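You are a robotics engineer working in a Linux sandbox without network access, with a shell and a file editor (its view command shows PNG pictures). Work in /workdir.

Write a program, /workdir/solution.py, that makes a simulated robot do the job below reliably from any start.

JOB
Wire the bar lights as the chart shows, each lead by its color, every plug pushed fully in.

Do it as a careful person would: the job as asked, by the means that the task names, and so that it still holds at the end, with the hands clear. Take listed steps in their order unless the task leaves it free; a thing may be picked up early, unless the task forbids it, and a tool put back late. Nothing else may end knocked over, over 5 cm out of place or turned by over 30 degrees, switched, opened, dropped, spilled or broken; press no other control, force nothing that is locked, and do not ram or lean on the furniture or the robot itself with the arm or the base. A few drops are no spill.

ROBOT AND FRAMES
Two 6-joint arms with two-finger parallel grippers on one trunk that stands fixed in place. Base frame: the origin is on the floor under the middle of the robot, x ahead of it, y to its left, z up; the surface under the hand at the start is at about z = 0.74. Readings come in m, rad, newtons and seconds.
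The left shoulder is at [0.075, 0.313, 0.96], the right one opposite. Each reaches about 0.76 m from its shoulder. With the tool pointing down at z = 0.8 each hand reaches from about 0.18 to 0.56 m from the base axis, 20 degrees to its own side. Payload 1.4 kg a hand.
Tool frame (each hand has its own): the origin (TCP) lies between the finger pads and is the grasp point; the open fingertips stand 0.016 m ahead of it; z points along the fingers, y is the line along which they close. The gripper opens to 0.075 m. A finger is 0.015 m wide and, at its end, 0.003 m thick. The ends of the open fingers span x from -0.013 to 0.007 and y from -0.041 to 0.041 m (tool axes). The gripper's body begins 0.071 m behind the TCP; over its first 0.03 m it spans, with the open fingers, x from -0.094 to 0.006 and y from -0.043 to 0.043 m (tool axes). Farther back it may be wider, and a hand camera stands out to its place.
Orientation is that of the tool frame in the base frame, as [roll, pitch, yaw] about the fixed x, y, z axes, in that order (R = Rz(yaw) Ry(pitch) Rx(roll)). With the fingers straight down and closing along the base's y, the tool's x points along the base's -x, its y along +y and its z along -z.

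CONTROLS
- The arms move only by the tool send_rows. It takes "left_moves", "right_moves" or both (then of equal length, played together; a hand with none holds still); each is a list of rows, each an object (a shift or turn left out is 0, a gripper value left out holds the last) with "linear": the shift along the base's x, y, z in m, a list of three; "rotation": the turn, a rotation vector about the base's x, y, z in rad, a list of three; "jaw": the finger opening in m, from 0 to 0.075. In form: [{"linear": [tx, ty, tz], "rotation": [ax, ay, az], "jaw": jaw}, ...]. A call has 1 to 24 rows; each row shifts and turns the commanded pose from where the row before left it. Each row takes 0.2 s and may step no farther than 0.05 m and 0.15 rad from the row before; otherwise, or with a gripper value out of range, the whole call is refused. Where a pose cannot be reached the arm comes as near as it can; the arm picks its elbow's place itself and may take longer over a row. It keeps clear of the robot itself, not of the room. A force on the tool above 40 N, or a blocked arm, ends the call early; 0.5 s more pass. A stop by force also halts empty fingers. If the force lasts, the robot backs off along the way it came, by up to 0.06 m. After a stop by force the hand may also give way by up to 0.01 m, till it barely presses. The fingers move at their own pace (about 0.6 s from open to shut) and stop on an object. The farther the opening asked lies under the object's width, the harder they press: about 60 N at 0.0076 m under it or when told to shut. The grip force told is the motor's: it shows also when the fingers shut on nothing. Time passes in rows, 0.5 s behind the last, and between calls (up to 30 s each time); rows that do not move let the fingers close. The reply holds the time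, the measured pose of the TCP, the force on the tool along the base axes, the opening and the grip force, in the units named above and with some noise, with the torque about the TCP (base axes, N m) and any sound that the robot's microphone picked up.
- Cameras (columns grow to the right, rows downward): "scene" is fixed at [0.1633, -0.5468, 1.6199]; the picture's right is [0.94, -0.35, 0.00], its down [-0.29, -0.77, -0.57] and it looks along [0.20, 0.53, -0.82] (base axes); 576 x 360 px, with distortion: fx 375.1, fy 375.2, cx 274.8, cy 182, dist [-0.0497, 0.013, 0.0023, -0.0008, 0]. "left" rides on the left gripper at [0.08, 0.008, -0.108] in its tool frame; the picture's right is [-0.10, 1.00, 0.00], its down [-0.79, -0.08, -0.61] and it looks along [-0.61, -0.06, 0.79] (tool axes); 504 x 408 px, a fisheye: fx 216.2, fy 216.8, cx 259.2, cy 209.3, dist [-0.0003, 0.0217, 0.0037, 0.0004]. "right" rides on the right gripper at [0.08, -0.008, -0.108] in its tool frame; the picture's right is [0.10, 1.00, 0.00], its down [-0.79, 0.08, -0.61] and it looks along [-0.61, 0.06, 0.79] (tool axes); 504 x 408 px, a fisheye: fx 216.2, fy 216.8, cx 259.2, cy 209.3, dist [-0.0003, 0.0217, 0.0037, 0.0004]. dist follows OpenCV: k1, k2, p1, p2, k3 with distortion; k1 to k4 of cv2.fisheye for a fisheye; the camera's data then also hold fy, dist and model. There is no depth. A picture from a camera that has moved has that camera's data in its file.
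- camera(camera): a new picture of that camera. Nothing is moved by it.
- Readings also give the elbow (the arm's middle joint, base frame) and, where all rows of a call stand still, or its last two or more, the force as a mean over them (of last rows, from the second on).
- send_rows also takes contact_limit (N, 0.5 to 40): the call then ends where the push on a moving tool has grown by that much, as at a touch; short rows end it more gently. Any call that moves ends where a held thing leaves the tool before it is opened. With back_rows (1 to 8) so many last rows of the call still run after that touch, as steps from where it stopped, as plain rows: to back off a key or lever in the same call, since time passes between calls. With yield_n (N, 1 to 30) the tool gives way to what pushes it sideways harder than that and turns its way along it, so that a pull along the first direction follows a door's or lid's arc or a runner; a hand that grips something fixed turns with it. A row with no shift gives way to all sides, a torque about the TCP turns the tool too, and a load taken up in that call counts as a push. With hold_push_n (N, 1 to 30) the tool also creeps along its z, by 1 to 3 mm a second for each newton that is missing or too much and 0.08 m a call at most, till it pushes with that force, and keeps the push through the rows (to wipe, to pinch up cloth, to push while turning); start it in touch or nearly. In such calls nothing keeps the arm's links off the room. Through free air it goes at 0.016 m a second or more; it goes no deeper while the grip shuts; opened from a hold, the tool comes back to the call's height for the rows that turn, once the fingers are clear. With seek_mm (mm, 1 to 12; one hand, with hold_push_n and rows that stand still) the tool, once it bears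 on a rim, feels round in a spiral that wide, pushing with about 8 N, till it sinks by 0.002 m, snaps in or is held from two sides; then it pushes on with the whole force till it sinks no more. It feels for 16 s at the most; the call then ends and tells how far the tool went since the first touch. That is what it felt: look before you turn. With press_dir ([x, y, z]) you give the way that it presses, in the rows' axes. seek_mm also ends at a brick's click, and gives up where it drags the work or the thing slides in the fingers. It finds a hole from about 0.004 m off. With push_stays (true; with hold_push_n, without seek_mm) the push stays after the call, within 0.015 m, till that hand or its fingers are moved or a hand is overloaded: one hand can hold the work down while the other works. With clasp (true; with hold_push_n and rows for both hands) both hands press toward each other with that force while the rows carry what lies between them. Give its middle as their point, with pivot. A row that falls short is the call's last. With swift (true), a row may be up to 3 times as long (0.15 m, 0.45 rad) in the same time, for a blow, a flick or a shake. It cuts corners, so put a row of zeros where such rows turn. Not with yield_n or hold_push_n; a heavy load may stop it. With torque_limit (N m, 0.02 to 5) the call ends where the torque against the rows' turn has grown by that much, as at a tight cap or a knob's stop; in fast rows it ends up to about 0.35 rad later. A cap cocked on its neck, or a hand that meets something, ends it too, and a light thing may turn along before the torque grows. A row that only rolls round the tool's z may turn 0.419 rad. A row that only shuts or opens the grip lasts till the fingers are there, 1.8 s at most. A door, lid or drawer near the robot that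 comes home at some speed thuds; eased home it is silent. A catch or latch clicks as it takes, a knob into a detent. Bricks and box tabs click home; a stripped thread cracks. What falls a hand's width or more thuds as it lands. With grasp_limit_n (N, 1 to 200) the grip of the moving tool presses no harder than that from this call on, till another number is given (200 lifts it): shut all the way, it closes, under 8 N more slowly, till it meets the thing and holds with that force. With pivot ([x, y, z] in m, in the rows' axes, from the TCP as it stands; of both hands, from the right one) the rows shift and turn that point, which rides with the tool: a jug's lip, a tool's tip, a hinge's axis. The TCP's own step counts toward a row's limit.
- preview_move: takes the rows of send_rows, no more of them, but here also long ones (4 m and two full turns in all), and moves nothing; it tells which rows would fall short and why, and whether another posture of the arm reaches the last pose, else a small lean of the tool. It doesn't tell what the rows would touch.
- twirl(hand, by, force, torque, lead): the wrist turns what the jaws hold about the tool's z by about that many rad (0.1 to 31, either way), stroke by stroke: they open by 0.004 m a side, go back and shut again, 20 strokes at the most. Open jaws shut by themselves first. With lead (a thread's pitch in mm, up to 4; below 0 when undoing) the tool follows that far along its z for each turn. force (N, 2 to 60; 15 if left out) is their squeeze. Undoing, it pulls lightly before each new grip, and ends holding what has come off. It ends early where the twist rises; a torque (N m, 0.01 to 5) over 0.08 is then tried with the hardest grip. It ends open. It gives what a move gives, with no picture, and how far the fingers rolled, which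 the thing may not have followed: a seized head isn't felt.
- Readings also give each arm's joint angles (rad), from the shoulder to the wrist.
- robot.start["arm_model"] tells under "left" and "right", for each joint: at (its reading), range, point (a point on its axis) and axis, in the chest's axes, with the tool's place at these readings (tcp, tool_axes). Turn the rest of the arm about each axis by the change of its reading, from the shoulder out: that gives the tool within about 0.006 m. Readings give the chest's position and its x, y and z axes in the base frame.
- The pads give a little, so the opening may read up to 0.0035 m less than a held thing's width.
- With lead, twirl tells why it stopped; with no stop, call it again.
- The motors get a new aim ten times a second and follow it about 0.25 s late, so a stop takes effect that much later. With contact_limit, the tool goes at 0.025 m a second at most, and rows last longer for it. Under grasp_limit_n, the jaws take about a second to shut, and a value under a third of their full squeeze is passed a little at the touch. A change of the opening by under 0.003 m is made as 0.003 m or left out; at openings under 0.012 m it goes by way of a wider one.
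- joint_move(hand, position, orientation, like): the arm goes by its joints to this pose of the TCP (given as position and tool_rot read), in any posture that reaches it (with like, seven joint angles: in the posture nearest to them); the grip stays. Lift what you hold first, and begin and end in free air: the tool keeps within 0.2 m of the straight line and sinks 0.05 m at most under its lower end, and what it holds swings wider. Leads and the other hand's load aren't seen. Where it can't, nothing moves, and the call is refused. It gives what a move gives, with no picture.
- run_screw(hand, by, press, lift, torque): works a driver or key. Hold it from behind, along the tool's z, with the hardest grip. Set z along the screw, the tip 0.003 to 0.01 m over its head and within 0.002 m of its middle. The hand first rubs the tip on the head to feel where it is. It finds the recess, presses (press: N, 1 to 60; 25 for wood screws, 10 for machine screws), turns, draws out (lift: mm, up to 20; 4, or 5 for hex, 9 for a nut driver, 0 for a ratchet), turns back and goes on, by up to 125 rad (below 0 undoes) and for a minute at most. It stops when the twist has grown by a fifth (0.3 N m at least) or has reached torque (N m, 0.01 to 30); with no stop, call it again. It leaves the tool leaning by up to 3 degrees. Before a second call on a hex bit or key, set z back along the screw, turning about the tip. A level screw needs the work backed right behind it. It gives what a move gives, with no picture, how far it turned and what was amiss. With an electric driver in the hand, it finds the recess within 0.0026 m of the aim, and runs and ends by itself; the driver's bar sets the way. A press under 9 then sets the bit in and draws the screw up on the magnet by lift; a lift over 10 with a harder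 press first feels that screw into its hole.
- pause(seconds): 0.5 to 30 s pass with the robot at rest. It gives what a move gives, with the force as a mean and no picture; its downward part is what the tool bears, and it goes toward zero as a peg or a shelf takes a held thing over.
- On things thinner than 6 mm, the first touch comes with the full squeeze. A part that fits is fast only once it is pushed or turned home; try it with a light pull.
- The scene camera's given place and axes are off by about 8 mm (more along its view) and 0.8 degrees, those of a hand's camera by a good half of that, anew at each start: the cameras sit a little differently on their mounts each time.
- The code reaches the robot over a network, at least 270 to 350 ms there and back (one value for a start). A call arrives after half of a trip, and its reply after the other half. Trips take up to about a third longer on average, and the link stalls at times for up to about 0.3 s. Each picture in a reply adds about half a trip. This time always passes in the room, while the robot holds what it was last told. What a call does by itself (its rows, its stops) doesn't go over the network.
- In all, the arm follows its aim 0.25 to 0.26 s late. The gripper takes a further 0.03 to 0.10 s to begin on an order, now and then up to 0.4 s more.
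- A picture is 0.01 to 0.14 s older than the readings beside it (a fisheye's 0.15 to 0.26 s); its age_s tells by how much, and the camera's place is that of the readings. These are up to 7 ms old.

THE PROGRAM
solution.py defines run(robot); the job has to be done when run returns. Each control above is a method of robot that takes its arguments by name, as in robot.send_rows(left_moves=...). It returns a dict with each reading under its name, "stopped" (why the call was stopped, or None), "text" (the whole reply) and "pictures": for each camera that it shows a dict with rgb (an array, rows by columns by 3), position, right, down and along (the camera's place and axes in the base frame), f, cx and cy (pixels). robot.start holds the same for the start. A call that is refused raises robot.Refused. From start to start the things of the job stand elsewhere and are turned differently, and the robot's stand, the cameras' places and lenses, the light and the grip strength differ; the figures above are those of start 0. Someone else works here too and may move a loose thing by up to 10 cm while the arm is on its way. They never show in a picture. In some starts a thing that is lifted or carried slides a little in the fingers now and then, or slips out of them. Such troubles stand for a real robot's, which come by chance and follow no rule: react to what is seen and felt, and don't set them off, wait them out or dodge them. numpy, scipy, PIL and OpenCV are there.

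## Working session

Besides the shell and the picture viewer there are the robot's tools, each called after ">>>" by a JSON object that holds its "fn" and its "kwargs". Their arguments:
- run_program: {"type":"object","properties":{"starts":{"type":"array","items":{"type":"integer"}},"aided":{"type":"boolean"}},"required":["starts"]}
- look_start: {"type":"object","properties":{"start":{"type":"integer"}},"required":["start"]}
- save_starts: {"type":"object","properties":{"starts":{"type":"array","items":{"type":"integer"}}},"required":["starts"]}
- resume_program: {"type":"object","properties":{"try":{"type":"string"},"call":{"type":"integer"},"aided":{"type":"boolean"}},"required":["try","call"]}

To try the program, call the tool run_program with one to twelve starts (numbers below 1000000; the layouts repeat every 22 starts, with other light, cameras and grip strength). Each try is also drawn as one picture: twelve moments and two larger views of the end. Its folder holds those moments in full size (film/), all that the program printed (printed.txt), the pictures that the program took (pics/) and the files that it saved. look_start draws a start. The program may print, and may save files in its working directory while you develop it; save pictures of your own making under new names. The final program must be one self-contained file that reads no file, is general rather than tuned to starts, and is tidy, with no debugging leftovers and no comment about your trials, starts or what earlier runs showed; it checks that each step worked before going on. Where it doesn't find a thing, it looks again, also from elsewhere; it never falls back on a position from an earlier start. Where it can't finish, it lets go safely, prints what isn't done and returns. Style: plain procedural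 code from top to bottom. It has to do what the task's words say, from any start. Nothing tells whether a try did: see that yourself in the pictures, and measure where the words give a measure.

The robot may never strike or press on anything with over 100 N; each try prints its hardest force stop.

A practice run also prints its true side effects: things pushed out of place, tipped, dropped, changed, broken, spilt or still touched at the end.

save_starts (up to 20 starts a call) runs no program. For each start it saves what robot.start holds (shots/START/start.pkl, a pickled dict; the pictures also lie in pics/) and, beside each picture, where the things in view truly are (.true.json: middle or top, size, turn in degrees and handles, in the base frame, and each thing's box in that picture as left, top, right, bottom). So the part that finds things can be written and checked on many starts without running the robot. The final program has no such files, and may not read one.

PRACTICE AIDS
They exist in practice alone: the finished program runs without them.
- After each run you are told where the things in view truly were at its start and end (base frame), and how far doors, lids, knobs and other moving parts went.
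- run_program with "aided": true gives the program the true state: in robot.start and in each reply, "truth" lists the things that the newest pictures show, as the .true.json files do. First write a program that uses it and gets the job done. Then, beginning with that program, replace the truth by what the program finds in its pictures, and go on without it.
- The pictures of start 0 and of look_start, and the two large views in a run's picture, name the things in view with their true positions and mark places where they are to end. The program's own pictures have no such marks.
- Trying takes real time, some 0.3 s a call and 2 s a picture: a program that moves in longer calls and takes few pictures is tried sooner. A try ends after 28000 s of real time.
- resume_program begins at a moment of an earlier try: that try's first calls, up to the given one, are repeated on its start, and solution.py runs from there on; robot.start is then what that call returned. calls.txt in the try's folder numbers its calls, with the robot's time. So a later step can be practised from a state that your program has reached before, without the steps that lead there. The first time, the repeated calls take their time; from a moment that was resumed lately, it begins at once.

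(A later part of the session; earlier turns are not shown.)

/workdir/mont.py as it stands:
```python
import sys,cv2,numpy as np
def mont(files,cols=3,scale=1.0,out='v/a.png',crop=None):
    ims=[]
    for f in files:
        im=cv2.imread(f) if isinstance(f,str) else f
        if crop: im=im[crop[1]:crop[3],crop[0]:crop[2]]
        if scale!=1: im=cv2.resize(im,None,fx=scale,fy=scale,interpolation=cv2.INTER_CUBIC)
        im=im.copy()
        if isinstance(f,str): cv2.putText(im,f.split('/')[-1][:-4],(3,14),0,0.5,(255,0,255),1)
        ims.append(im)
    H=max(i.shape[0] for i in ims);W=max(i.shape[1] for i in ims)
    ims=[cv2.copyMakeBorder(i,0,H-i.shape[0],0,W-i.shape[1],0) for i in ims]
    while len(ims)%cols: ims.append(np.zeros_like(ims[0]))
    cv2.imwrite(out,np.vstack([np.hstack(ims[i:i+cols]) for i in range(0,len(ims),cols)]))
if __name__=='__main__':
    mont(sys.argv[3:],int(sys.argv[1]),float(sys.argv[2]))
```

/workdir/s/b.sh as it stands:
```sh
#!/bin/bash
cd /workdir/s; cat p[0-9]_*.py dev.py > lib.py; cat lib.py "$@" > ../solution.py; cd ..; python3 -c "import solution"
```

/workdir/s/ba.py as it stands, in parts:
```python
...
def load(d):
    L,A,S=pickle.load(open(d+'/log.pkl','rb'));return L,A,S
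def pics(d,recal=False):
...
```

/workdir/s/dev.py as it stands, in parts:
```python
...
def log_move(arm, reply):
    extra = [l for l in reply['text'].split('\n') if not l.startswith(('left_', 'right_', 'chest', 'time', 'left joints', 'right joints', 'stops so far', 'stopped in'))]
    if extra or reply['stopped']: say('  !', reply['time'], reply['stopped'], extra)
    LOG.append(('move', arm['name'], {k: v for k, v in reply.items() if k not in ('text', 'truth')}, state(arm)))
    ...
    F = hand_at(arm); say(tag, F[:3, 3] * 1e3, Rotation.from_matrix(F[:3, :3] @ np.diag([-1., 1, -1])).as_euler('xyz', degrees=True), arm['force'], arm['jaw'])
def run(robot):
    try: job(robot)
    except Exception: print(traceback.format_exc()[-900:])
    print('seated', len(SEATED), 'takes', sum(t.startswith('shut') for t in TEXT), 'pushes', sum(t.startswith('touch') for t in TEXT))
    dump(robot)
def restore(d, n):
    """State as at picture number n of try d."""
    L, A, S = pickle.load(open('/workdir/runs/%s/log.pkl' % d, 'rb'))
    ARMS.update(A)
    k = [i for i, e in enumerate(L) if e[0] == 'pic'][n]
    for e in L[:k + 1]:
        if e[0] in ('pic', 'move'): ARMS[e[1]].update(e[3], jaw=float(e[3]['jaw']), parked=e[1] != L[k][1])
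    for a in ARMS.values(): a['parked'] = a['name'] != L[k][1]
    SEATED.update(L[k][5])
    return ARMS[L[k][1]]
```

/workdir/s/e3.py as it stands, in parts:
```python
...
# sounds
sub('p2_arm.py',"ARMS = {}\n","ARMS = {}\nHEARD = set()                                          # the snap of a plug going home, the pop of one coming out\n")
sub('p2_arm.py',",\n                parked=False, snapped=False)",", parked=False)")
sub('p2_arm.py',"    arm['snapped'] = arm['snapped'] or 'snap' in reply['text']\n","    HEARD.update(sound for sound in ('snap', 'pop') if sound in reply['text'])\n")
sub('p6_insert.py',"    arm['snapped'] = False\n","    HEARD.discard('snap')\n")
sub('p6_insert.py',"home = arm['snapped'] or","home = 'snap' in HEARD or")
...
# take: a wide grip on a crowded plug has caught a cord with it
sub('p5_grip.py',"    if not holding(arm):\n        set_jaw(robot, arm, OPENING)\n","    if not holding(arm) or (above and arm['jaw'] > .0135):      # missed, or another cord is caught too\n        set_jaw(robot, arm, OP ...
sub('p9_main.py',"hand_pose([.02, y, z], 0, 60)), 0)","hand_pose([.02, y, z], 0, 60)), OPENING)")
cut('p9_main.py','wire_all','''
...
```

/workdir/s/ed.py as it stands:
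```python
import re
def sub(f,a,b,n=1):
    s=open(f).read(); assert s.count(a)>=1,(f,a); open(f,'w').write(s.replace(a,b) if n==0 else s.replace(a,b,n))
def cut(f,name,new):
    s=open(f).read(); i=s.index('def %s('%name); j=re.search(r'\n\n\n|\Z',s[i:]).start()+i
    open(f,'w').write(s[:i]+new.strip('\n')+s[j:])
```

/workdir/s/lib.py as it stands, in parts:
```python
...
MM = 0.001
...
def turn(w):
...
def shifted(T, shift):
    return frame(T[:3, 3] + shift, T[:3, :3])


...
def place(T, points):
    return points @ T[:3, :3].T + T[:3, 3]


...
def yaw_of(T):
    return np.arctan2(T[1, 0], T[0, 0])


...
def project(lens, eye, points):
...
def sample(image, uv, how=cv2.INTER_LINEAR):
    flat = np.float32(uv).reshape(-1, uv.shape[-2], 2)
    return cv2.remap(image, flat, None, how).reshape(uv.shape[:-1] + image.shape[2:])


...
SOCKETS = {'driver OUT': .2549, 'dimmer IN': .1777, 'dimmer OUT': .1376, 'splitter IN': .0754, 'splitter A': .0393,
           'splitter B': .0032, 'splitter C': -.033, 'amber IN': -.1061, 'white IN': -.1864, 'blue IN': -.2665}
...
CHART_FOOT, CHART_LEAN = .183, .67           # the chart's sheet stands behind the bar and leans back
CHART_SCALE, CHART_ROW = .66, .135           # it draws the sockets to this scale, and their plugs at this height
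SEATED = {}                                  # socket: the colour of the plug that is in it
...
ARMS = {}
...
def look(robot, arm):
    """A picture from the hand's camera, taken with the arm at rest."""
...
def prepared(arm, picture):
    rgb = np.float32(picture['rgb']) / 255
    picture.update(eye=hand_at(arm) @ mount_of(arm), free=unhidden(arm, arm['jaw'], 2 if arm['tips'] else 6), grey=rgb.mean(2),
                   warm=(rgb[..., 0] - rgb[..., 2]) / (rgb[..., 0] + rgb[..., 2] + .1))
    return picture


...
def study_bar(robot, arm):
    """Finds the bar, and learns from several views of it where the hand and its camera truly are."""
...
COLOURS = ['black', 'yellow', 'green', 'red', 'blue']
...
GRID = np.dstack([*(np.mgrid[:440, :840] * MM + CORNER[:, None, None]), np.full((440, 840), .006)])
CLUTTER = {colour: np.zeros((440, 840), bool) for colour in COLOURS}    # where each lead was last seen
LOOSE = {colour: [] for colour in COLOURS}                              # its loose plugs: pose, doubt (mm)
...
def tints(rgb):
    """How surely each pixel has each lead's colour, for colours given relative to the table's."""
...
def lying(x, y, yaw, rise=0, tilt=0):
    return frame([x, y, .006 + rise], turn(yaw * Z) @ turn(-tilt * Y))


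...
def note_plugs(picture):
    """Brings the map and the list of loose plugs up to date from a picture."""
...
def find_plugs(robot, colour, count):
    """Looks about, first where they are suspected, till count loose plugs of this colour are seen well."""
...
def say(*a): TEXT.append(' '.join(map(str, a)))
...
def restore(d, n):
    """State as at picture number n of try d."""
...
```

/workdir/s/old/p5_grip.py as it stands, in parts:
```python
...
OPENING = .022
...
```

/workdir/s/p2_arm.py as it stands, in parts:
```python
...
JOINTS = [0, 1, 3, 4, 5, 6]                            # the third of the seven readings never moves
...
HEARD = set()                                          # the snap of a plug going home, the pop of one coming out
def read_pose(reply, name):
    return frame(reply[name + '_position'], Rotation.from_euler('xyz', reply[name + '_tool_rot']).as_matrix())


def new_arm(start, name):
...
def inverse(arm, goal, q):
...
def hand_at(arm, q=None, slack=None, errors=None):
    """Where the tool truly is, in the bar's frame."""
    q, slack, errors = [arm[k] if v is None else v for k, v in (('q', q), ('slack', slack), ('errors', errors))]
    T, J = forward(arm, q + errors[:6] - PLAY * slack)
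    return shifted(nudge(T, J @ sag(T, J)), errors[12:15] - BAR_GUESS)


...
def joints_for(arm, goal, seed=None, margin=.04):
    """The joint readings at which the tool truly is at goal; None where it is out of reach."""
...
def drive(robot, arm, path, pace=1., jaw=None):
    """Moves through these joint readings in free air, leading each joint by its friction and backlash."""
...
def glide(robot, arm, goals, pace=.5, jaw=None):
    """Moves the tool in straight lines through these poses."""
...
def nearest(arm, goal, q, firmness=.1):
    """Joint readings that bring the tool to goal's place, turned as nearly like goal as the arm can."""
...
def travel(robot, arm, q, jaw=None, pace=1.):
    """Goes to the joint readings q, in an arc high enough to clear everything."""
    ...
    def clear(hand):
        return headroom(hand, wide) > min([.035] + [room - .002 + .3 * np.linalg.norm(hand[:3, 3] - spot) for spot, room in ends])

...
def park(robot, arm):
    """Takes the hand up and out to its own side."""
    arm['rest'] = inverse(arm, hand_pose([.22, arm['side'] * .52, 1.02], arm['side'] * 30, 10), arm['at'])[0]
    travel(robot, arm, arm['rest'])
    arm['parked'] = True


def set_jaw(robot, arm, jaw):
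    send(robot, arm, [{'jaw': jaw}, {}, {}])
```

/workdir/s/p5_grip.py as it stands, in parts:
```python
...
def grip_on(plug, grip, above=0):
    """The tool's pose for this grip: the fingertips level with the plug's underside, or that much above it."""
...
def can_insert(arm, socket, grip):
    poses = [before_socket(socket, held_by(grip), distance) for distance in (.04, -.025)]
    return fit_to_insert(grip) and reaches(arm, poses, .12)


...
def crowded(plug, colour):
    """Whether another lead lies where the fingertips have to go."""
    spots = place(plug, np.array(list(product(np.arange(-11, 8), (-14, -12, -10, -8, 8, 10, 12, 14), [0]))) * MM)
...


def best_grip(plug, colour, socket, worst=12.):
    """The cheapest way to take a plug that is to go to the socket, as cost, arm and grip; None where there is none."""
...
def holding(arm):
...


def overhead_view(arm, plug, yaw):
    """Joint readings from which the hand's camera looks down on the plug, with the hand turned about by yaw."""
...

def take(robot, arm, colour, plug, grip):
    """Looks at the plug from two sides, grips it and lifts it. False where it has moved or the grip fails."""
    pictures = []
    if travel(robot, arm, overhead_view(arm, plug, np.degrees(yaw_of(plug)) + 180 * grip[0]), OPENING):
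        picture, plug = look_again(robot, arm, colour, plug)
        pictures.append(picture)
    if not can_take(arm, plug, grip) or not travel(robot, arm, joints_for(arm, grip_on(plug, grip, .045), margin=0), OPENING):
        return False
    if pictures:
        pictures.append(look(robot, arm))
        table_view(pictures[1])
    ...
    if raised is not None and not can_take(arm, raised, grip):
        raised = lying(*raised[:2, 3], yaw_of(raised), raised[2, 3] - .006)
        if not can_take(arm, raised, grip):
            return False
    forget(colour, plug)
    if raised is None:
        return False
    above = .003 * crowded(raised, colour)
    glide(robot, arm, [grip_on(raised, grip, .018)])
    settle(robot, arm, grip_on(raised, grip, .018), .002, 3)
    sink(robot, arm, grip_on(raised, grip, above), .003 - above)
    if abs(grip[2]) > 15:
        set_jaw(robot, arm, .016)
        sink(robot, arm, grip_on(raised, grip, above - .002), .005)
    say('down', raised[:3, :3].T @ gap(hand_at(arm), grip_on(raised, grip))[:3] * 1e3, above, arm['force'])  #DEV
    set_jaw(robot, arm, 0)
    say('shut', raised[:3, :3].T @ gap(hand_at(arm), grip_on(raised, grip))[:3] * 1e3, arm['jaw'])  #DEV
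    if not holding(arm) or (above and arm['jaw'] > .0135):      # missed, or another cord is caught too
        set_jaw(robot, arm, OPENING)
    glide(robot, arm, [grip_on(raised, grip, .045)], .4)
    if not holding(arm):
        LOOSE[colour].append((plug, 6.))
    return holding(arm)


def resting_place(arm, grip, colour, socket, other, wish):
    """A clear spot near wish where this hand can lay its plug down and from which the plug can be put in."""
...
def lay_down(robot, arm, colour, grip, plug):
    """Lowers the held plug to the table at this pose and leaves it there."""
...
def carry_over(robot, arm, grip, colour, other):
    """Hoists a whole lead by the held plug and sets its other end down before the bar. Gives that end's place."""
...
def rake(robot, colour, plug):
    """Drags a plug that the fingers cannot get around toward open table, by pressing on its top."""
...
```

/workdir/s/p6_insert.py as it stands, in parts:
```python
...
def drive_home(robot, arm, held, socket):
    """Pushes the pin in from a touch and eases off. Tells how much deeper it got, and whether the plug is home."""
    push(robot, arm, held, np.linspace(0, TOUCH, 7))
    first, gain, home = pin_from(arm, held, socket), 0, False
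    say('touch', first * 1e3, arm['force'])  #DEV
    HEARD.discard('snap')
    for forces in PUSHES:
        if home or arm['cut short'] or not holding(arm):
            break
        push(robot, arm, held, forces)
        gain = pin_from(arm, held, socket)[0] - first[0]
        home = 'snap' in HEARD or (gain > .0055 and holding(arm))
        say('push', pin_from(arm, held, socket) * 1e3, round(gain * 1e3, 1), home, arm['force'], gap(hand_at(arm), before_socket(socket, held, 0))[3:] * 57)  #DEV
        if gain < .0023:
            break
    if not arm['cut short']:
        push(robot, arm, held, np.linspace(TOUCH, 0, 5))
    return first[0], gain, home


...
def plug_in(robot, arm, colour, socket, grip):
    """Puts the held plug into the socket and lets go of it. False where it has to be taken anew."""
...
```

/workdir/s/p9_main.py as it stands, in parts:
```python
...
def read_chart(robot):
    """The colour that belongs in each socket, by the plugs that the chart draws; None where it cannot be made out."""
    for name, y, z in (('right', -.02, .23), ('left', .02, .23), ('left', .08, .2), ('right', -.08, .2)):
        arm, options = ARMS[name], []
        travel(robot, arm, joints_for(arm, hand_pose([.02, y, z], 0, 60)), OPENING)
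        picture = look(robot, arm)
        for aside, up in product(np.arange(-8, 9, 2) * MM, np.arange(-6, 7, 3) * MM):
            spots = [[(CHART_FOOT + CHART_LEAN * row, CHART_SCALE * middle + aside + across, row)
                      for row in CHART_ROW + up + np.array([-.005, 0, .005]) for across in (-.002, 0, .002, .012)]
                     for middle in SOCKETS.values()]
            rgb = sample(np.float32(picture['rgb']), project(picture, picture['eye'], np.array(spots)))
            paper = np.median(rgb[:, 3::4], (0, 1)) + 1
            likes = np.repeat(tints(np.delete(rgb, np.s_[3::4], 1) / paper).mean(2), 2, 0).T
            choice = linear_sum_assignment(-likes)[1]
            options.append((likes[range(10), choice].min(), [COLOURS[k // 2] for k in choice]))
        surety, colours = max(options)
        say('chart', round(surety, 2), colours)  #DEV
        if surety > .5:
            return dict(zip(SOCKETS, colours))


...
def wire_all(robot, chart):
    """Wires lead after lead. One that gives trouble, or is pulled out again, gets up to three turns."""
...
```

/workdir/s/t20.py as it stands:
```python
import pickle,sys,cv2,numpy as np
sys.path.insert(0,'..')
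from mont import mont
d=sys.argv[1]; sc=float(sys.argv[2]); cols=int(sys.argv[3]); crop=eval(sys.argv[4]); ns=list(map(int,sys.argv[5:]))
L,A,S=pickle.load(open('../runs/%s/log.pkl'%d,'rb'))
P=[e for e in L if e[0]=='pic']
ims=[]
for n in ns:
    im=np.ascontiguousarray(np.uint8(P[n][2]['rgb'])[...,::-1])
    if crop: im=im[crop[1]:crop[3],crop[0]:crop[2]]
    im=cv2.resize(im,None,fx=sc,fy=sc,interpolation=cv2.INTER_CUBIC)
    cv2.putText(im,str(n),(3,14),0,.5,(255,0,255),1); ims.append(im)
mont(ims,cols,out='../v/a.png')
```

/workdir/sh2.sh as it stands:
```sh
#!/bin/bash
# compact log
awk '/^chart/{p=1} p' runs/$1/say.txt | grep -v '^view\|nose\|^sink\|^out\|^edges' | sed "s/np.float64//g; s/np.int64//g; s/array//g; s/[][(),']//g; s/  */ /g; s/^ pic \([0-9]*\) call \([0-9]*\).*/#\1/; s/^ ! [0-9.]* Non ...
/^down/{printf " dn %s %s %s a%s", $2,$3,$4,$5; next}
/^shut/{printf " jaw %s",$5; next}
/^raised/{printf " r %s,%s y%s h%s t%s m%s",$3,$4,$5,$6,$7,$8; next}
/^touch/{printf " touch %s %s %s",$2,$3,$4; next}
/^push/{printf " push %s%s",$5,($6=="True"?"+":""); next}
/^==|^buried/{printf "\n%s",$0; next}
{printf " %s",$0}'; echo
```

```bash
cd /workdir/s; cat > t36.py <<'EOF'
import sys,pickle,re,numpy as np,glob
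from lib import *
for d in sorted(glob.glob('../runs/03[123]_*')):
    L,A,S=pickle.load(open(d+'/log.pkl','rb')); ARMS.update(A)
    P=[e for e in L if e[0]=='pic']
    T=open(d+'/say.txt').read().split('\n'); pics=[]
    for t in T:
        if t.startswith('  pic'): n=int(t.split()[1])
        if t.startswith('chart'):
            e=P[n]; arm=ARMS[e[1]]; arm.update(e[3],jaw=float(e[3]['jaw'])); pics.append(prepared(arm,dict(e[2])))
    want=[0,0,1,1,2,3,4,3,2,4]
    for p in pics: p['T']=tints(np.float32(p['rgb'])/np.percentile(p['rgb'][60:200,150:350],75,(0,1)))
    spots=np.array([[(CHART_FOOT + CHART_LEAN * row, CHART_SCALE * m + across, row) for row in CHART_ROW + np.linspace(-.008,.008,5) for across in (-.003, 0, .003)] for m in SOCKETS.values()])
    best=[]
    for dx,dy,yaw in product(np.arange(-.03,.031,.003),np.arange(-.024,.025,.002),np.radians(np.arange(-6,6.1,1.5))):
        W=(spots-[CHART_FOOT,0,0])@turn(yaw*Z).T+[CHART_FOOT+dx,dy,0]
        s=0
        for p in pics:
            uv=project(p,p['eye'],W)
            s+=np.mean([sample(np.float32(p['T'][want[k]]),uv[k:k+1]).mean() for k in range(10)])/len(pics)
        best.append((round(float(s),2),round(dx*1e3),round(dy*1e3),round(np.degrees(yaw),1)))
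    print(d[8:],len(pics),max(best))
EOF
python3 t36.py | sed 's/np.float64//g'
```

```text
031_start0 1 (0.88, 3, -2, (1.5))
031_start10 1 (0.96, 3, -2, (0.0))
031_start12 1 (0.86, 6, -4, (1.5))
031_start2 1 (0.88, 3, -4, (1.5))
032_start1 1 (0.88, 3, -6, (1.5))
032_start11 1 (0.91, 3, -4, (1.5))
032_start13 2 (0.89, 9, -14, (1.5))
032_start14 1 (0.87, 3, -2, (0.0))
032_start15 1 (0.9, 3, 2, (-1.5))
032_start17 1 (0.89, 3, -4, (1.5))
032_start18 1 (0.88, 9, 4, (-1.5))
032_start19 1 (0.92, 3, -4, (1.5))
032_start2 1 (0.88, 3, -4, (1.5))
032_start21 3 (0.89, 12, -12, (0.0))
032_start3 1 (0.92, 6, -2, (0.0))
032_start5 1 (0.87, 9, -4, (1.5))
033_start11 1 (0.92, 3, -2, (0.0))
033_start12 1 (0.86, 6, -4, (1.5))
033_start14 1 (0.86, 3, 2, (-1.5))
033_start15 1 (0.9, 3, -2, (0.0))
033_start16 1 (0.91, 3, -4, (1.5))
033_start18 1 (0.87, 9, 4, (-1.5))
033_start20 1 (0.86, 3, 0, (0.0))
033_start4 1 (0.92, 9, 0, (1.5))
033_start6 1 (0.84, 6, -4, (1.5))
033_start7 1 (0.91, 3, 2, (-1.5))
033_start8 4 (0.86, 9, 10, (0.0))
033_start9 1 (0.88, 3, -4, (1.5))
```

```bash
cd /workdir/s; python3 t20.py 033_start16 1.0 3 None 32 33 34 35 36 37; awk '/pic 32 /{p=1} /pic 38 /{p=0} p' ../runs/033_start16/say.txt | cut -c1-200
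```

```text
  pic 32 call 71 right
  pic 33 call 73 right
raised [ -0.2 -26.4 106.7  84.1  -0.1   2.1] 0.18 653
sink -0.5 [-2.6 -2.3  1.3]
down [-0.3  2.3  2.5] 0.003 [-2.6 -2.3  1.3]
  ! 184.3 stopped in row 1 (right hand): the force on the tool passed its limit at 40 N (the readings are from after the stop); the commanded pose is now the measured one []
shut [ 1.9 -1.6  5.3] 0.0107
  pic 34 call 80 right
edges [188.2 202.2] 0.637
held [-2.2 -2.7  1.4]
  pic 35 call 82 right
view [-0.5  0.4 -1.3 -0.  -0.5  0. ] 32
  nose 11.0 [-10.8   1.3  -1.8]
  nose 6.0 [-7.1  3.9  1.1]
  nose 2.0 [-6.9 -1.1 -1.7]
  nose -2.0 [-6.1 -1.7 -2. ]
touch [ 1.1 -1.1 -1. ] [-4.9  2.   1.5]
push [20.3 -1.1  6.4] 19.2 True [-1.8  2.1  0.3] [ 0.1 -3.1 -0.9]
  pic 36 call 93 right
  pic 37 call 95 right
== yellow [(array([ -76.9, -156.5]), np.float64(-68.0), np.float64(0.23), 'left', (0, 30, 0))]
```

View /workdir/v/a.png

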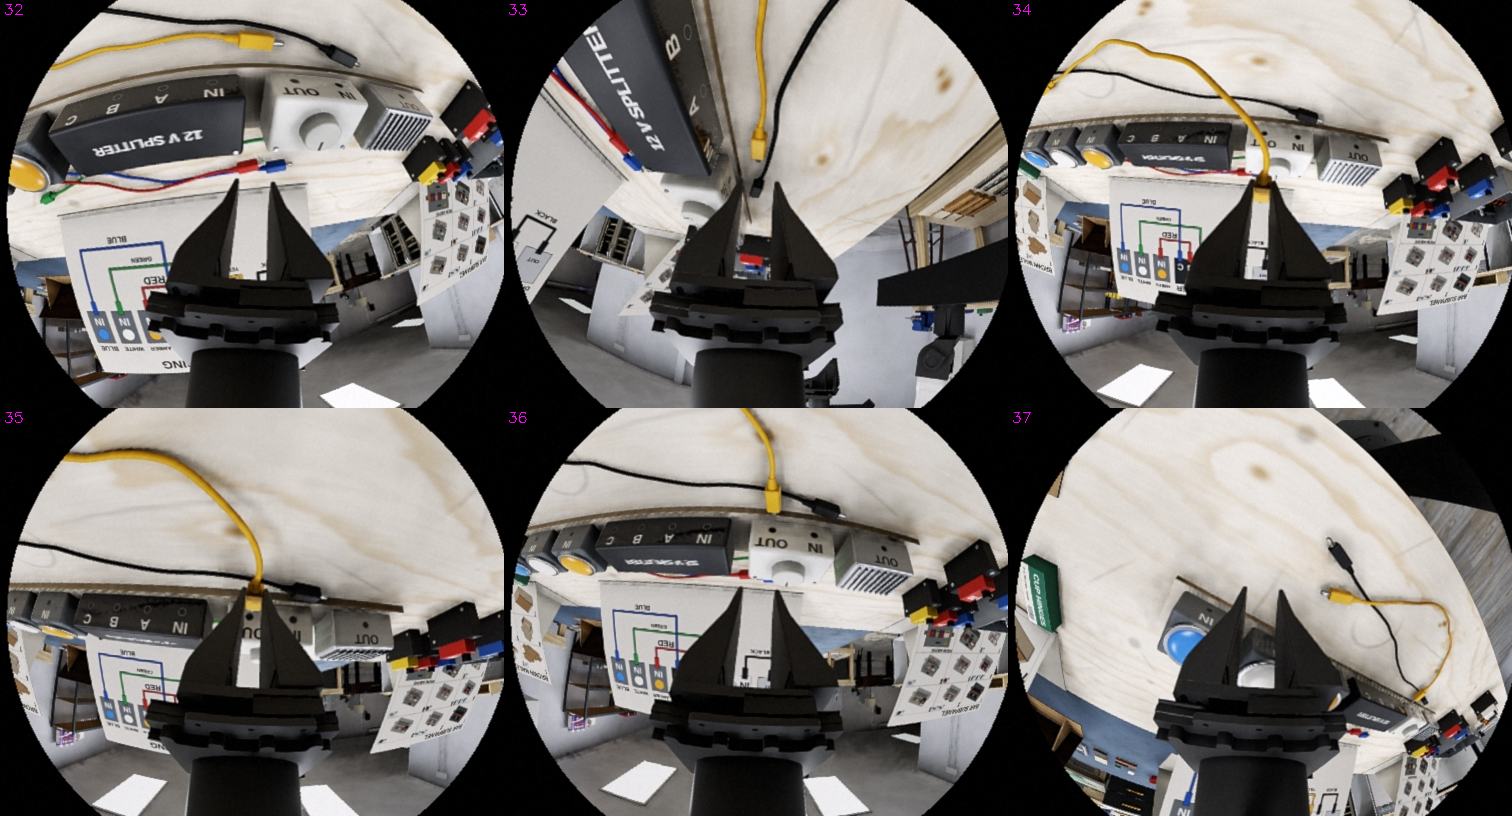

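```bash
cd /workdir; for d in runs/03[123]_*; do ./sh2.sh $(basename $d) | grep -o '[^ ]* push [0-9.]*+' | grep -v snap | sed "s/^/$(basename $d) /"; done; cd s; cat > e4.py <<'EOF'
from ed import *
sub('p6_insert.py',"home = 'snap' in HEARD or (gain > .0055 and holding(arm))","home = 'snap' in HEARD")
sub('p6_insert.py',"        if gain < .0023:\n            break","        if not .0023 < gain < .009:\n            break")
sub('p9_main.py',"""        for aside, up in product(np.arange(-8, 9, 2) * MM, np.arange(-6, 7, 3) * MM):
            spots = [[(CHART_FOOT + CHART_LEAN * row,""","""        for back, aside, up in product(np.arange(-6, 19, 6) * MM, np.arange(-24, 25, 2) * MM, np.arange(-4, 5, 4) * MM):
            spots = [[(CHART_FOOT + back + CHART_LEAN * row,""")
s=open('p5_grip.py').read()
a=s.index("    glide(robot, arm, [grip_on(raised, grip, .018)])\n"); b=s.index("    if not holding(arm) or (above")
body=s[a:b]
s=s[:a]+"    close_on(robot, arm, raised, grip, above)\n"+s[b:]
s=s.replace("def take(robot,",'def close_on(robot, arm, plug, grip, above):\n    """Comes down around the plug, keeping the fingertips that far off the table, and shuts the fingers."""\n'+body.replace('raised','plug')+"\n\ndef take(robot,")
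s=s.rstrip('\n')+'''


def cord_spots(colour):
    """Poses along the lead's cord, wherever the map shows a clean piece of it."""
    points, spots = GRID[CLUTTER[colour]][:, :2], []
    for point in points[::20]:
        near = points[np.linalg.norm(points - point, axis=1) < .018]
        spreads, ways = np.linalg.eigh(np.cov(near.T, bias=True))
        if len(near) > 70 and spreads[0] < .0022 ** 2 and spreads[1] > .009 ** 2:
            spots.append(lying(*near.mean(0), np.arctan(ways[1, 1] / (ways[0, 1] + 1e-9))))
    return spots


def lost_end(colour, known):
    """Where the cord goes out of sight, other than at the known end; None where no cord is seen."""
    points = np.array([spot[:3, 3] for spot in cord_spots(colour)])

    def lopsided(point):
        near = points[np.linalg.norm(points - point, axis=1) < .05]
        return min(np.linalg.norm(near.mean(0) - point), np.linalg.norm(point - known) / 8)

    return max(points, key=lopsided, default=None)


def cord_grip(colour, socket, end):
    """A spot on the cord a little way from this end, with the arm and grip to take it by."""
    for spot in sorted(cord_spots(colour), key=lambda spot: abs(np.linalg.norm(spot[:3, 3] - end) - .06))[:40]:
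        way = not crowded(spot, colour) and best_grip(spot, colour, socket, 4 if spot[0, 3] < 0 else 8)
        if way:
            return spot, way[1], way[2]
    return None, None, None


def tug(robot, colour, socket, end):
    """Pulls an end that cannot be gripped or seen out to open table by its cord."""
    spot, arm, grip = cord_grip(colour, socket, end)
    if arm and travel(robot, arm, overhead_view(arm, spot, np.degrees(yaw_of(spot))), OPENING):
        note_plugs(look(robot, arm))
        spot, arm, grip = cord_grip(colour, socket, end)
    if not arm or not travel(robot, arm, joints_for(arm, grip_on(spot, grip, .045), margin=0), OPENING):
        return False
    close_on(robot, arm, spot, grip, 0)
    start, hand = spot[:3, 3], hand_at(arm)
    low, high = (.1, .14) if start[0] > .03 else (-.14, -.08)
    shift = np.clip(start + .08 * (start - end) / np.linalg.norm(start - end), [low, -.33, .006], [high, .3, .006]) - start
    say('tug', arm['name'], grip, start * 1e3, shift * 1e3, arm['jaw'])  #DEV
    if .0012 < arm['jaw'] < .006:
        drive(robot, arm, [nearest(arm, shifted(hand, step), arm['q'], .02) for step in (.02 * Z, shift + .02 * Z, shift + .005 * Z)], .3)
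    set_jaw(robot, arm, OPENING)
    drive(robot, arm, [nearest(arm, shifted(hand_at(arm), .06 * Z), arm['q'], .02)], .4)
    LOOSE[colour] = [(lying(*(end + shift)[:2], 0), 9.)]
    return True
'''
open('p5_grip.py','w').write(s)
cut('p9_main.py','wire','''
def choose_plug(colour, plugs, sockets, hoist):
    """The plug to be taken next and its socket, with the arm and grip for it (None where there is no way)."""
    options = []
    for plug, socket in zip(plugs, sockets[:1] * 2 if hoist else sockets):
        cost, arm, grip = best_grip(plug, colour, socket) or (20, None, None)
        options.append((cost if hoist else abs(plug[1, 3] - SOCKETS[socket]), plug, socket, arm, grip))
    say('==', colour, [(o[1][:2, 3] * 1e3, np.degrees(yaw_of(o[1])).round(), round(o[0], 2), o[3] and o[3]['name'], o[4]) for o in options])  #DEV
    return min(options, key=lambda option: option[0])[1:]


def wire(robot, colour, ends):
    """Brings a lead's plugs into its two sockets, the left plug into the left one."""
    misses = 0
    for _ in range(12):
        sockets = [socket for socket in ends if socket not in SEATED]
        if not sockets:
            break
        known = [np.array([-.03, SOCKETS[socket], 0]) for socket in ends if socket in SEATED]
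        plugs = sorted(find_plugs(robot, colour, len(sockets)), key=lambda plug: -plug[1, 3])
        misses += 1
        if not plugs:
            end = lost_end(colour, (known + [Z])[0])
            if misses > 3 or end is None or not tug(robot, colour, sockets[0], end):
                break
            continue
        hoist = len(sockets) == 2 and (len(plugs) < 2 or max(plug[0, 3] for plug in plugs) > .03)
        plug, socket, arm, grip = choose_plug(colour, plugs, sockets, hoist)
        if misses % 4 == 0 and tug(robot, colour, socket, plug[:3, 3]):
            continue
        if arm is None:
            if not rake(robot, colour, plug) and not tug(robot, colour, socket, plug[:3, 3]):
                break
            continue
        if not take(robot, arm, colour, plug, grip):
            continue
        misses, level, wish = 0, (*grip[:2], 0), plug[:3, 3]
        other = (known + [p[:3, 3] for p in plugs if p is not plug] + [place(plug, -.3 * X)])[0]
        if hoist:
            other = carry_over(robot, arm, level, colour, other)
            wish = other + .35 * Y
        if holding(arm) and can_insert(arm, socket, grip) and plug_in(robot, arm, colour, socket, level):
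            note_plugs(look(robot, arm))
        elif holding(arm):
            lay_down(robot, arm, colour, level, resting_place(arm, level, colour, socket, other, wish))
        LOOSE[colour] = [(pose, max(doubt, 3)) for pose, doubt in LOOSE[colour]]
    return all(socket in SEATED for socket in ends)
''')
EOF
python3 e4.py; cat > x1.py <<'EOF'

def job(robot):
    restore('033_start16', 109)
    chart = dict(zip(SOCKETS, 'black black yellow yellow green red blue red green blue'.split()))
    for a in ARMS.values(): a.pop('rest', None)
    find_plugs(robot, 'black', 1); find_plugs(robot, 'yellow', 1)
    wire_all(robot, chart)
    for arm in ARMS.values(): park(robot, arm)
EOF
./b.sh x1.py; grep 'pic 109 ' ../runs/033_start16/say.txt
```

```text
033_start16 -1. push 19.2+
  pic 109 call 426 left
```

>>> {"fn": "resume_program", "kwargs": {"try": "033_start16", "call": 426, "aided": true}}

```text
start 16: the program ran to its end; ended at 1424 s after 140 calls; force stops 1, the hardest at 40 N; side effects: none; picture: runs/034_start16/film.png
truly, at the start (base frame, m): black lead middle [0.4, -0.023, 0.743]; black plug middle [0.445, 0.163, 0.746], turned -44.0 degrees; black plug middle [0.355, -0.21, 0.746], turned -22.0 degrees; yellow lead middle [0.424, -0.103, 0.743]; yellow plug middle [0.439, 0.088, 0.746], turned -44.0 degrees; yellow plug middle [0.408, -0.294, 0.746], turned -62.0 degrees; green lead middle [0.56, -0.01, 0.743]; green plug middle [0.545, 0.18, 0.746], turned -63.0 degrees; green plug middle [0.592, -0.198, 0.746], turned 42.0 degrees; red lead middle [0.584, -0.093, 0.745]; red plug middle [0.59, 0.092, 0.746], turned -79.0 degrees; red plug middle [0.546, -0.279, 0.746], turned -37.0 degrees; blue lead middle [0.578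, -0.058, 0.744]; blue plug middle [0.594, 0.128, 0.746], turned -155.0 degrees; blue plug middle [0.536, -0.244, 0.746], turned -47.0 degrees; brown mailer left front ear middle [0.327, -0.593, 0.741], turned to -0.0 degrees (shut 90.0, open 0.0)
truly, at the end (base frame, m): black lead middle [0.356, 0.174, 0.754]; black plug middle [0.451, 0.235, 0.766], turned -141.0 degrees; black plug middle [0.452, 0.158, 0.765], turned 175.0 degrees; yellow lead middle [0.36, 0.124, 0.752]; yellow plug middle [0.452, 0.118, 0.765], turned -14.0 degrees; yellow plug middle [0.452, 0.056, 0.765], turned -147.0 degrees; green lead middle [0.366, -0.095, 0.749]; green plug middle [0.451, -0.205, 0.764], turned 1.0 degrees; green plug middle [0.452, 0.02, 0.765], turned -177.0 degrees; red lead middle [0.351, -0.073, 0.75]; red plug middle [0.452, -0.125, 0.764], turned -23.0 degrees; red plug middle [0.452, -0.016, 0.764], turned 172.0 degrees; blue lead middle [0.367, -0.166, 0.754]; blue plug middle [0.452, -0.052, 0.765], turned -23.0 degrees; blue plug middle [0.452, -0.285, 0.764], turned 165.0 degrees; main breaker middle [0.35, 0.47, 0.774], turned -90.0 degrees
truly, parts that move: brown mailer left front ear turns from 90 (shut) to 0 (open) degrees: -0 at the start, -0 to -0 on the way, -0 at the end; brown mailer left inner wall turns from 90 (shut) to 0 (open) degrees: 0 at the start, 0 to 0 on the way, 0 at the end
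seated 10 takes 5 pushes 1
```

```bash
cd /workdir; sed 's/np.float64//g; s/np.int64//g; s/array//g' runs/034_start16/say.txt | grep -v '^view\|nose\|^sink' | sed 's/^  pic \([0-9]*\) call.*/#\1/' | tr '\n' ' ' | sed 's/==/\n==/g' | cut -c1-700; cd s; python3 t20.py 034_start16 1.0 3 None 5 8 9 12 16 20
```

```text
#0   ! 1056.4 None ['right hand out of reach, approached as far as the arm can: row 3 (row 3: joint 4 at its end (1 is at the shoulder); short by 0.022 m and 0.07 rad)'] #1 #2 #3 #4 #5 #6 #7 #8 #9 #10 #11 #12 buried [('yellow', (9), 0)] ['yellow'] 
== yellow [(([-22.7, 182.3]), (-51.0), (0.04), None, None)] #13 down [1.  0.5 0.7] 0 [-1.7 -0.2  6.4] shut [1.7 0.3 0.9] 0.0012 tug left (0, 30, 0) [-69.  221.3   6. ] [-61.2  51.5   0. ] 0.0012 #14 
== yellow [(([-19.6, 182.2]), (-50.0), (0.04), None, None)] #15 down [-1.5  0.1  0.6] 0 [-4.   0.9  9. ] shut [-0.4 -0.2  0.6] 0.0006 tug left (0, 30, 0) [-64.7 222.    6. ] [-60.   52.9   0. ] 0.0006 #16 #17 #18 #19 #20 #21 #22 #23 #24 #25 #26 down [0.9 0.5 1.5] 0 [-3.4  0.3  9.9] shut [1.4 0.9 1.2] 0.0032 tug left (0, 30, 0) [-116.3  227.2    6. ] [-23.7  14.6   0. ] 0.0032 #27 
== yellow [(([-26.5, 197.1]), (-45.0), (0.06), 'left', (0, 38, -10))] #28 down [4.9 0.7 3.3] 0 [-2.9  0.4  6.9] shut [5.  0.3 1.6] 0.0012 tug left (0, 30, 0) [-73.8 234.1   6. ] [-63.1  49.2   0. ] 0.0012 #29 
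== yellow [(([-22.3, 202.1]), (-42.0), (0.06), 'left', (0, 38, 0))] #30 down [5.  0.7 0.5] 0.0 [-2.3  1.5  1.5] shut [5.  0.6 0.3] 0.0107 #31 edges [203.3 211. ] 0.524 held [-0.8 -1.8  1.4] #32 touch [ 7.7  0.2 -0.3] [-7.4  0.9  0.4]   ! 1389.3 None ['heard: snap'] push [14.1 -1.1 -0.2] 6.4 True [-3.2  1.4  0.8] [-0.5 -1.1  0. ] #33 #34 out driver OUT -0.5 1.0 out dimmer IN -0.5 1.0 out dimmer OUT -0.5 0.96 #35 out splitter IN -0.5 0.98 out splitter A 0.0 0.96 out splitter B -1.5 0.95 out splitter C -1.0 0.97 #36 out amber IN -1.0 0.94 out white IN -1.0 0.97 out blue IN -0.5 0.94 
```

View /workdir/v/a.png

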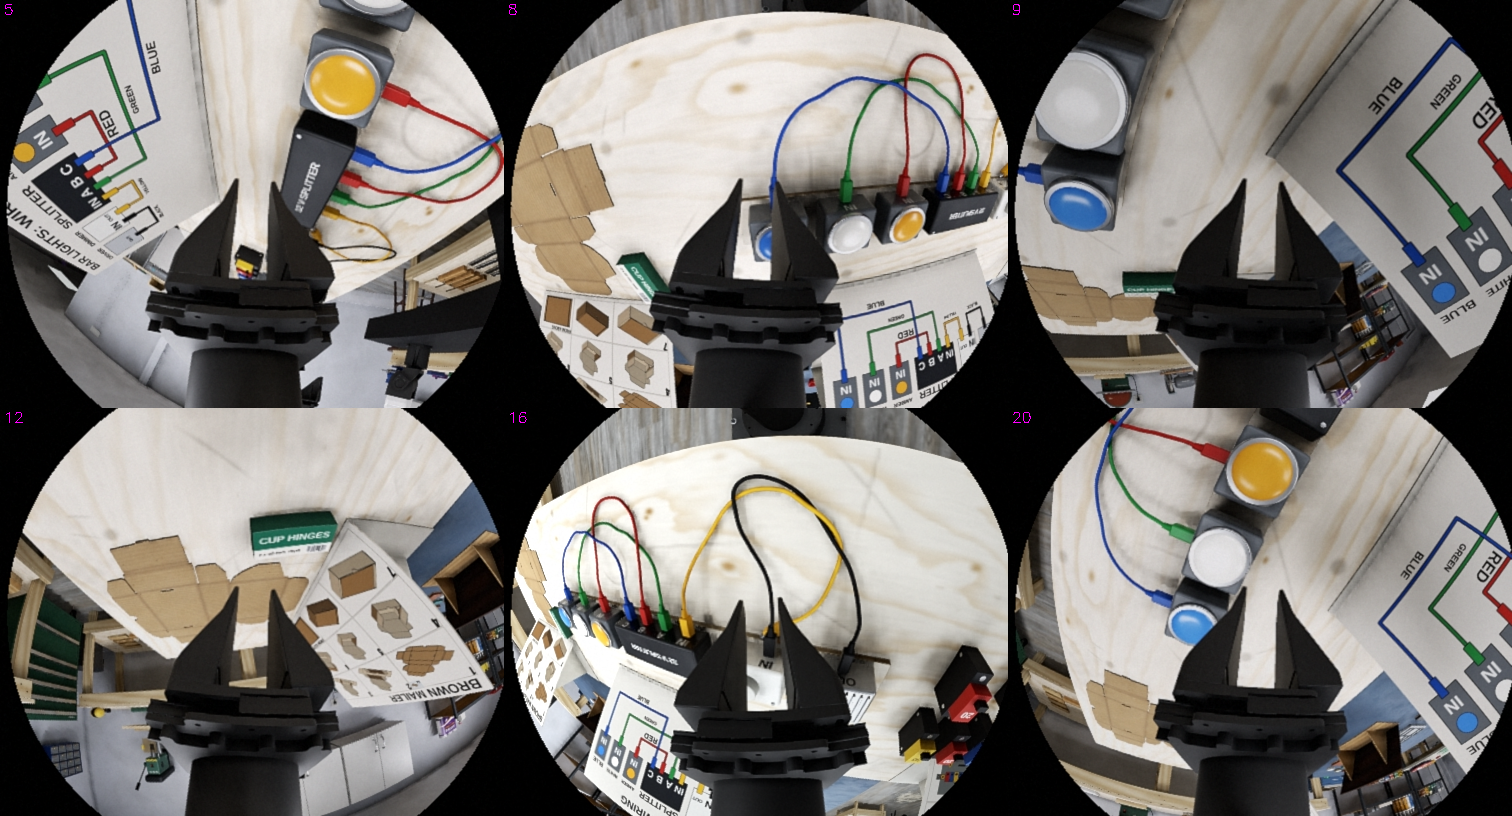

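```bash
cd /workdir/s; cat > e5.py <<'EOF'
from ed import *
sub('p5_grip.py',"if .0012 < arm['jaw'] < .006:","if arm['jaw'] < .006:")
cut('p2_arm.py','send','''
def send(robot, arm, rows):
    """Plays the rows, and notes where the arm has got to and what was heard."""
    name = arm['name']
    try:
        reply = robot.send_rows(**{name + '_moves': rows})
    except robot.Refused:
        say('REFUSED')  #DEV
        arm['cut short'] = True
        return
    q = inverse(arm, read_pose(reply, name), np.array(reply[name + '_joint angles'])[JOINTS])[0]
    arm.update(slack=np.clip(arm['slack'] + (q - arm['q']) / .002, -1, 1), q=q, parked=False,
               jaw=reply[name + '_grip_width'], force=np.array(reply[name + '_contact_force']))
    arm['cut short'] = bool(reply['stopped']) or 'out of reach' in reply['text']
    HEARD.update(sound for sound in ('snap', 'pop') if sound in reply['text'])
    log_move(arm, reply)  #DEV
''')
cut('p9_main.py','job','''
def run(robot):
    SEATED.clear()
    for colour in COLOURS:
        LOOSE[colour], CLUTTER[colour][:] = [], False
    for name in ('left', 'right'):
        ARMS[name] = new_arm(robot.start, name)
    if not all(study_bar(robot, arm) for arm in ARMS.values()):
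        print('The bar was not found.')
    elif chart := read_chart(robot):
        wire_all(robot, chart)
    else:
        print('The chart could not be read.')
    for arm in ARMS.values():
        park(robot, arm)
    missing = [socket for socket in SOCKETS if socket not in SEATED]
    print('Not done: no plug is home in ' + ', '.join(missing) if missing else 'All ten plugs are home.')
''')
sub('dev.py',"def run(robot):\n","job = run\ndef run(robot):\n")
EOF
python3 e5.py; ./b.sh; python3 --version; cat > t37.py <<'EOF'
import pickle,glob,numpy as np
for d in sorted(glob.glob('../runs/03[123]_*')):
    L,A,S=pickle.load(open(d+'/log.pkl','rb'))
    last={}; n=-1; shut=False; out=[]
    for e in L:
        if e[0]=='move':
            z=e[2][e[1]+'_position'][2]
            if z<.80: last={}
        if e[0]=='pic':
            n+=1
            if float(e[3]['jaw'])<.017: last={}; continue
            for t in e[4] or []:
                nm=t.get('name') or t.get('label')
                if 'plug' in nm: continue
                p=np.array(t.get('middle',t.get('top',[0,0,0])))
                if nm in last and np.linalg.norm(p-last[nm])>.012 and 'lead' in nm: out.append((n,nm,np.round((p-last[nm])*1e3)))
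                last[nm]=p
    print(d[8:],out)
print(set(t.get('name') for e in L if e[0]=='pic' for t in e[4]))
EOF
python3 t37.py
```

```text
Python 3.13.15
031_start0 []
031_start10 []
031_start12 []
031_start2 []
032_start1 []
032_start11 []
032_start13 []
032_start14 []
032_start15 []
032_start17 []
032_start18 []
032_start19 []
032_start2 []
032_start21 []
032_start3 []
032_start5 []
033_start11 []
033_start12 []
033_start14 []
033_start15 []
033_start16 []
033_start18 []
033_start20 []
033_start4 []
033_start6 []
033_start7 []
033_start8 []
033_start9 []
{'brown mailer front wall', 'red breaker', 'red lead', 'yellow lead', 'main breaker', 'yellow breaker', 'green lead', 'wiring chart', 'blue breaker', 'black plug', 'red plug', 'brown mailer left outer wall', 'blue plug', 'brown mailer left inner wall', 'green plug', 'yellow plug', 'hinge carton', 'thumb nut', 'brown mailer left front ear', 'brown mailer left wall top', 'blue lead', 'black lead'}
```

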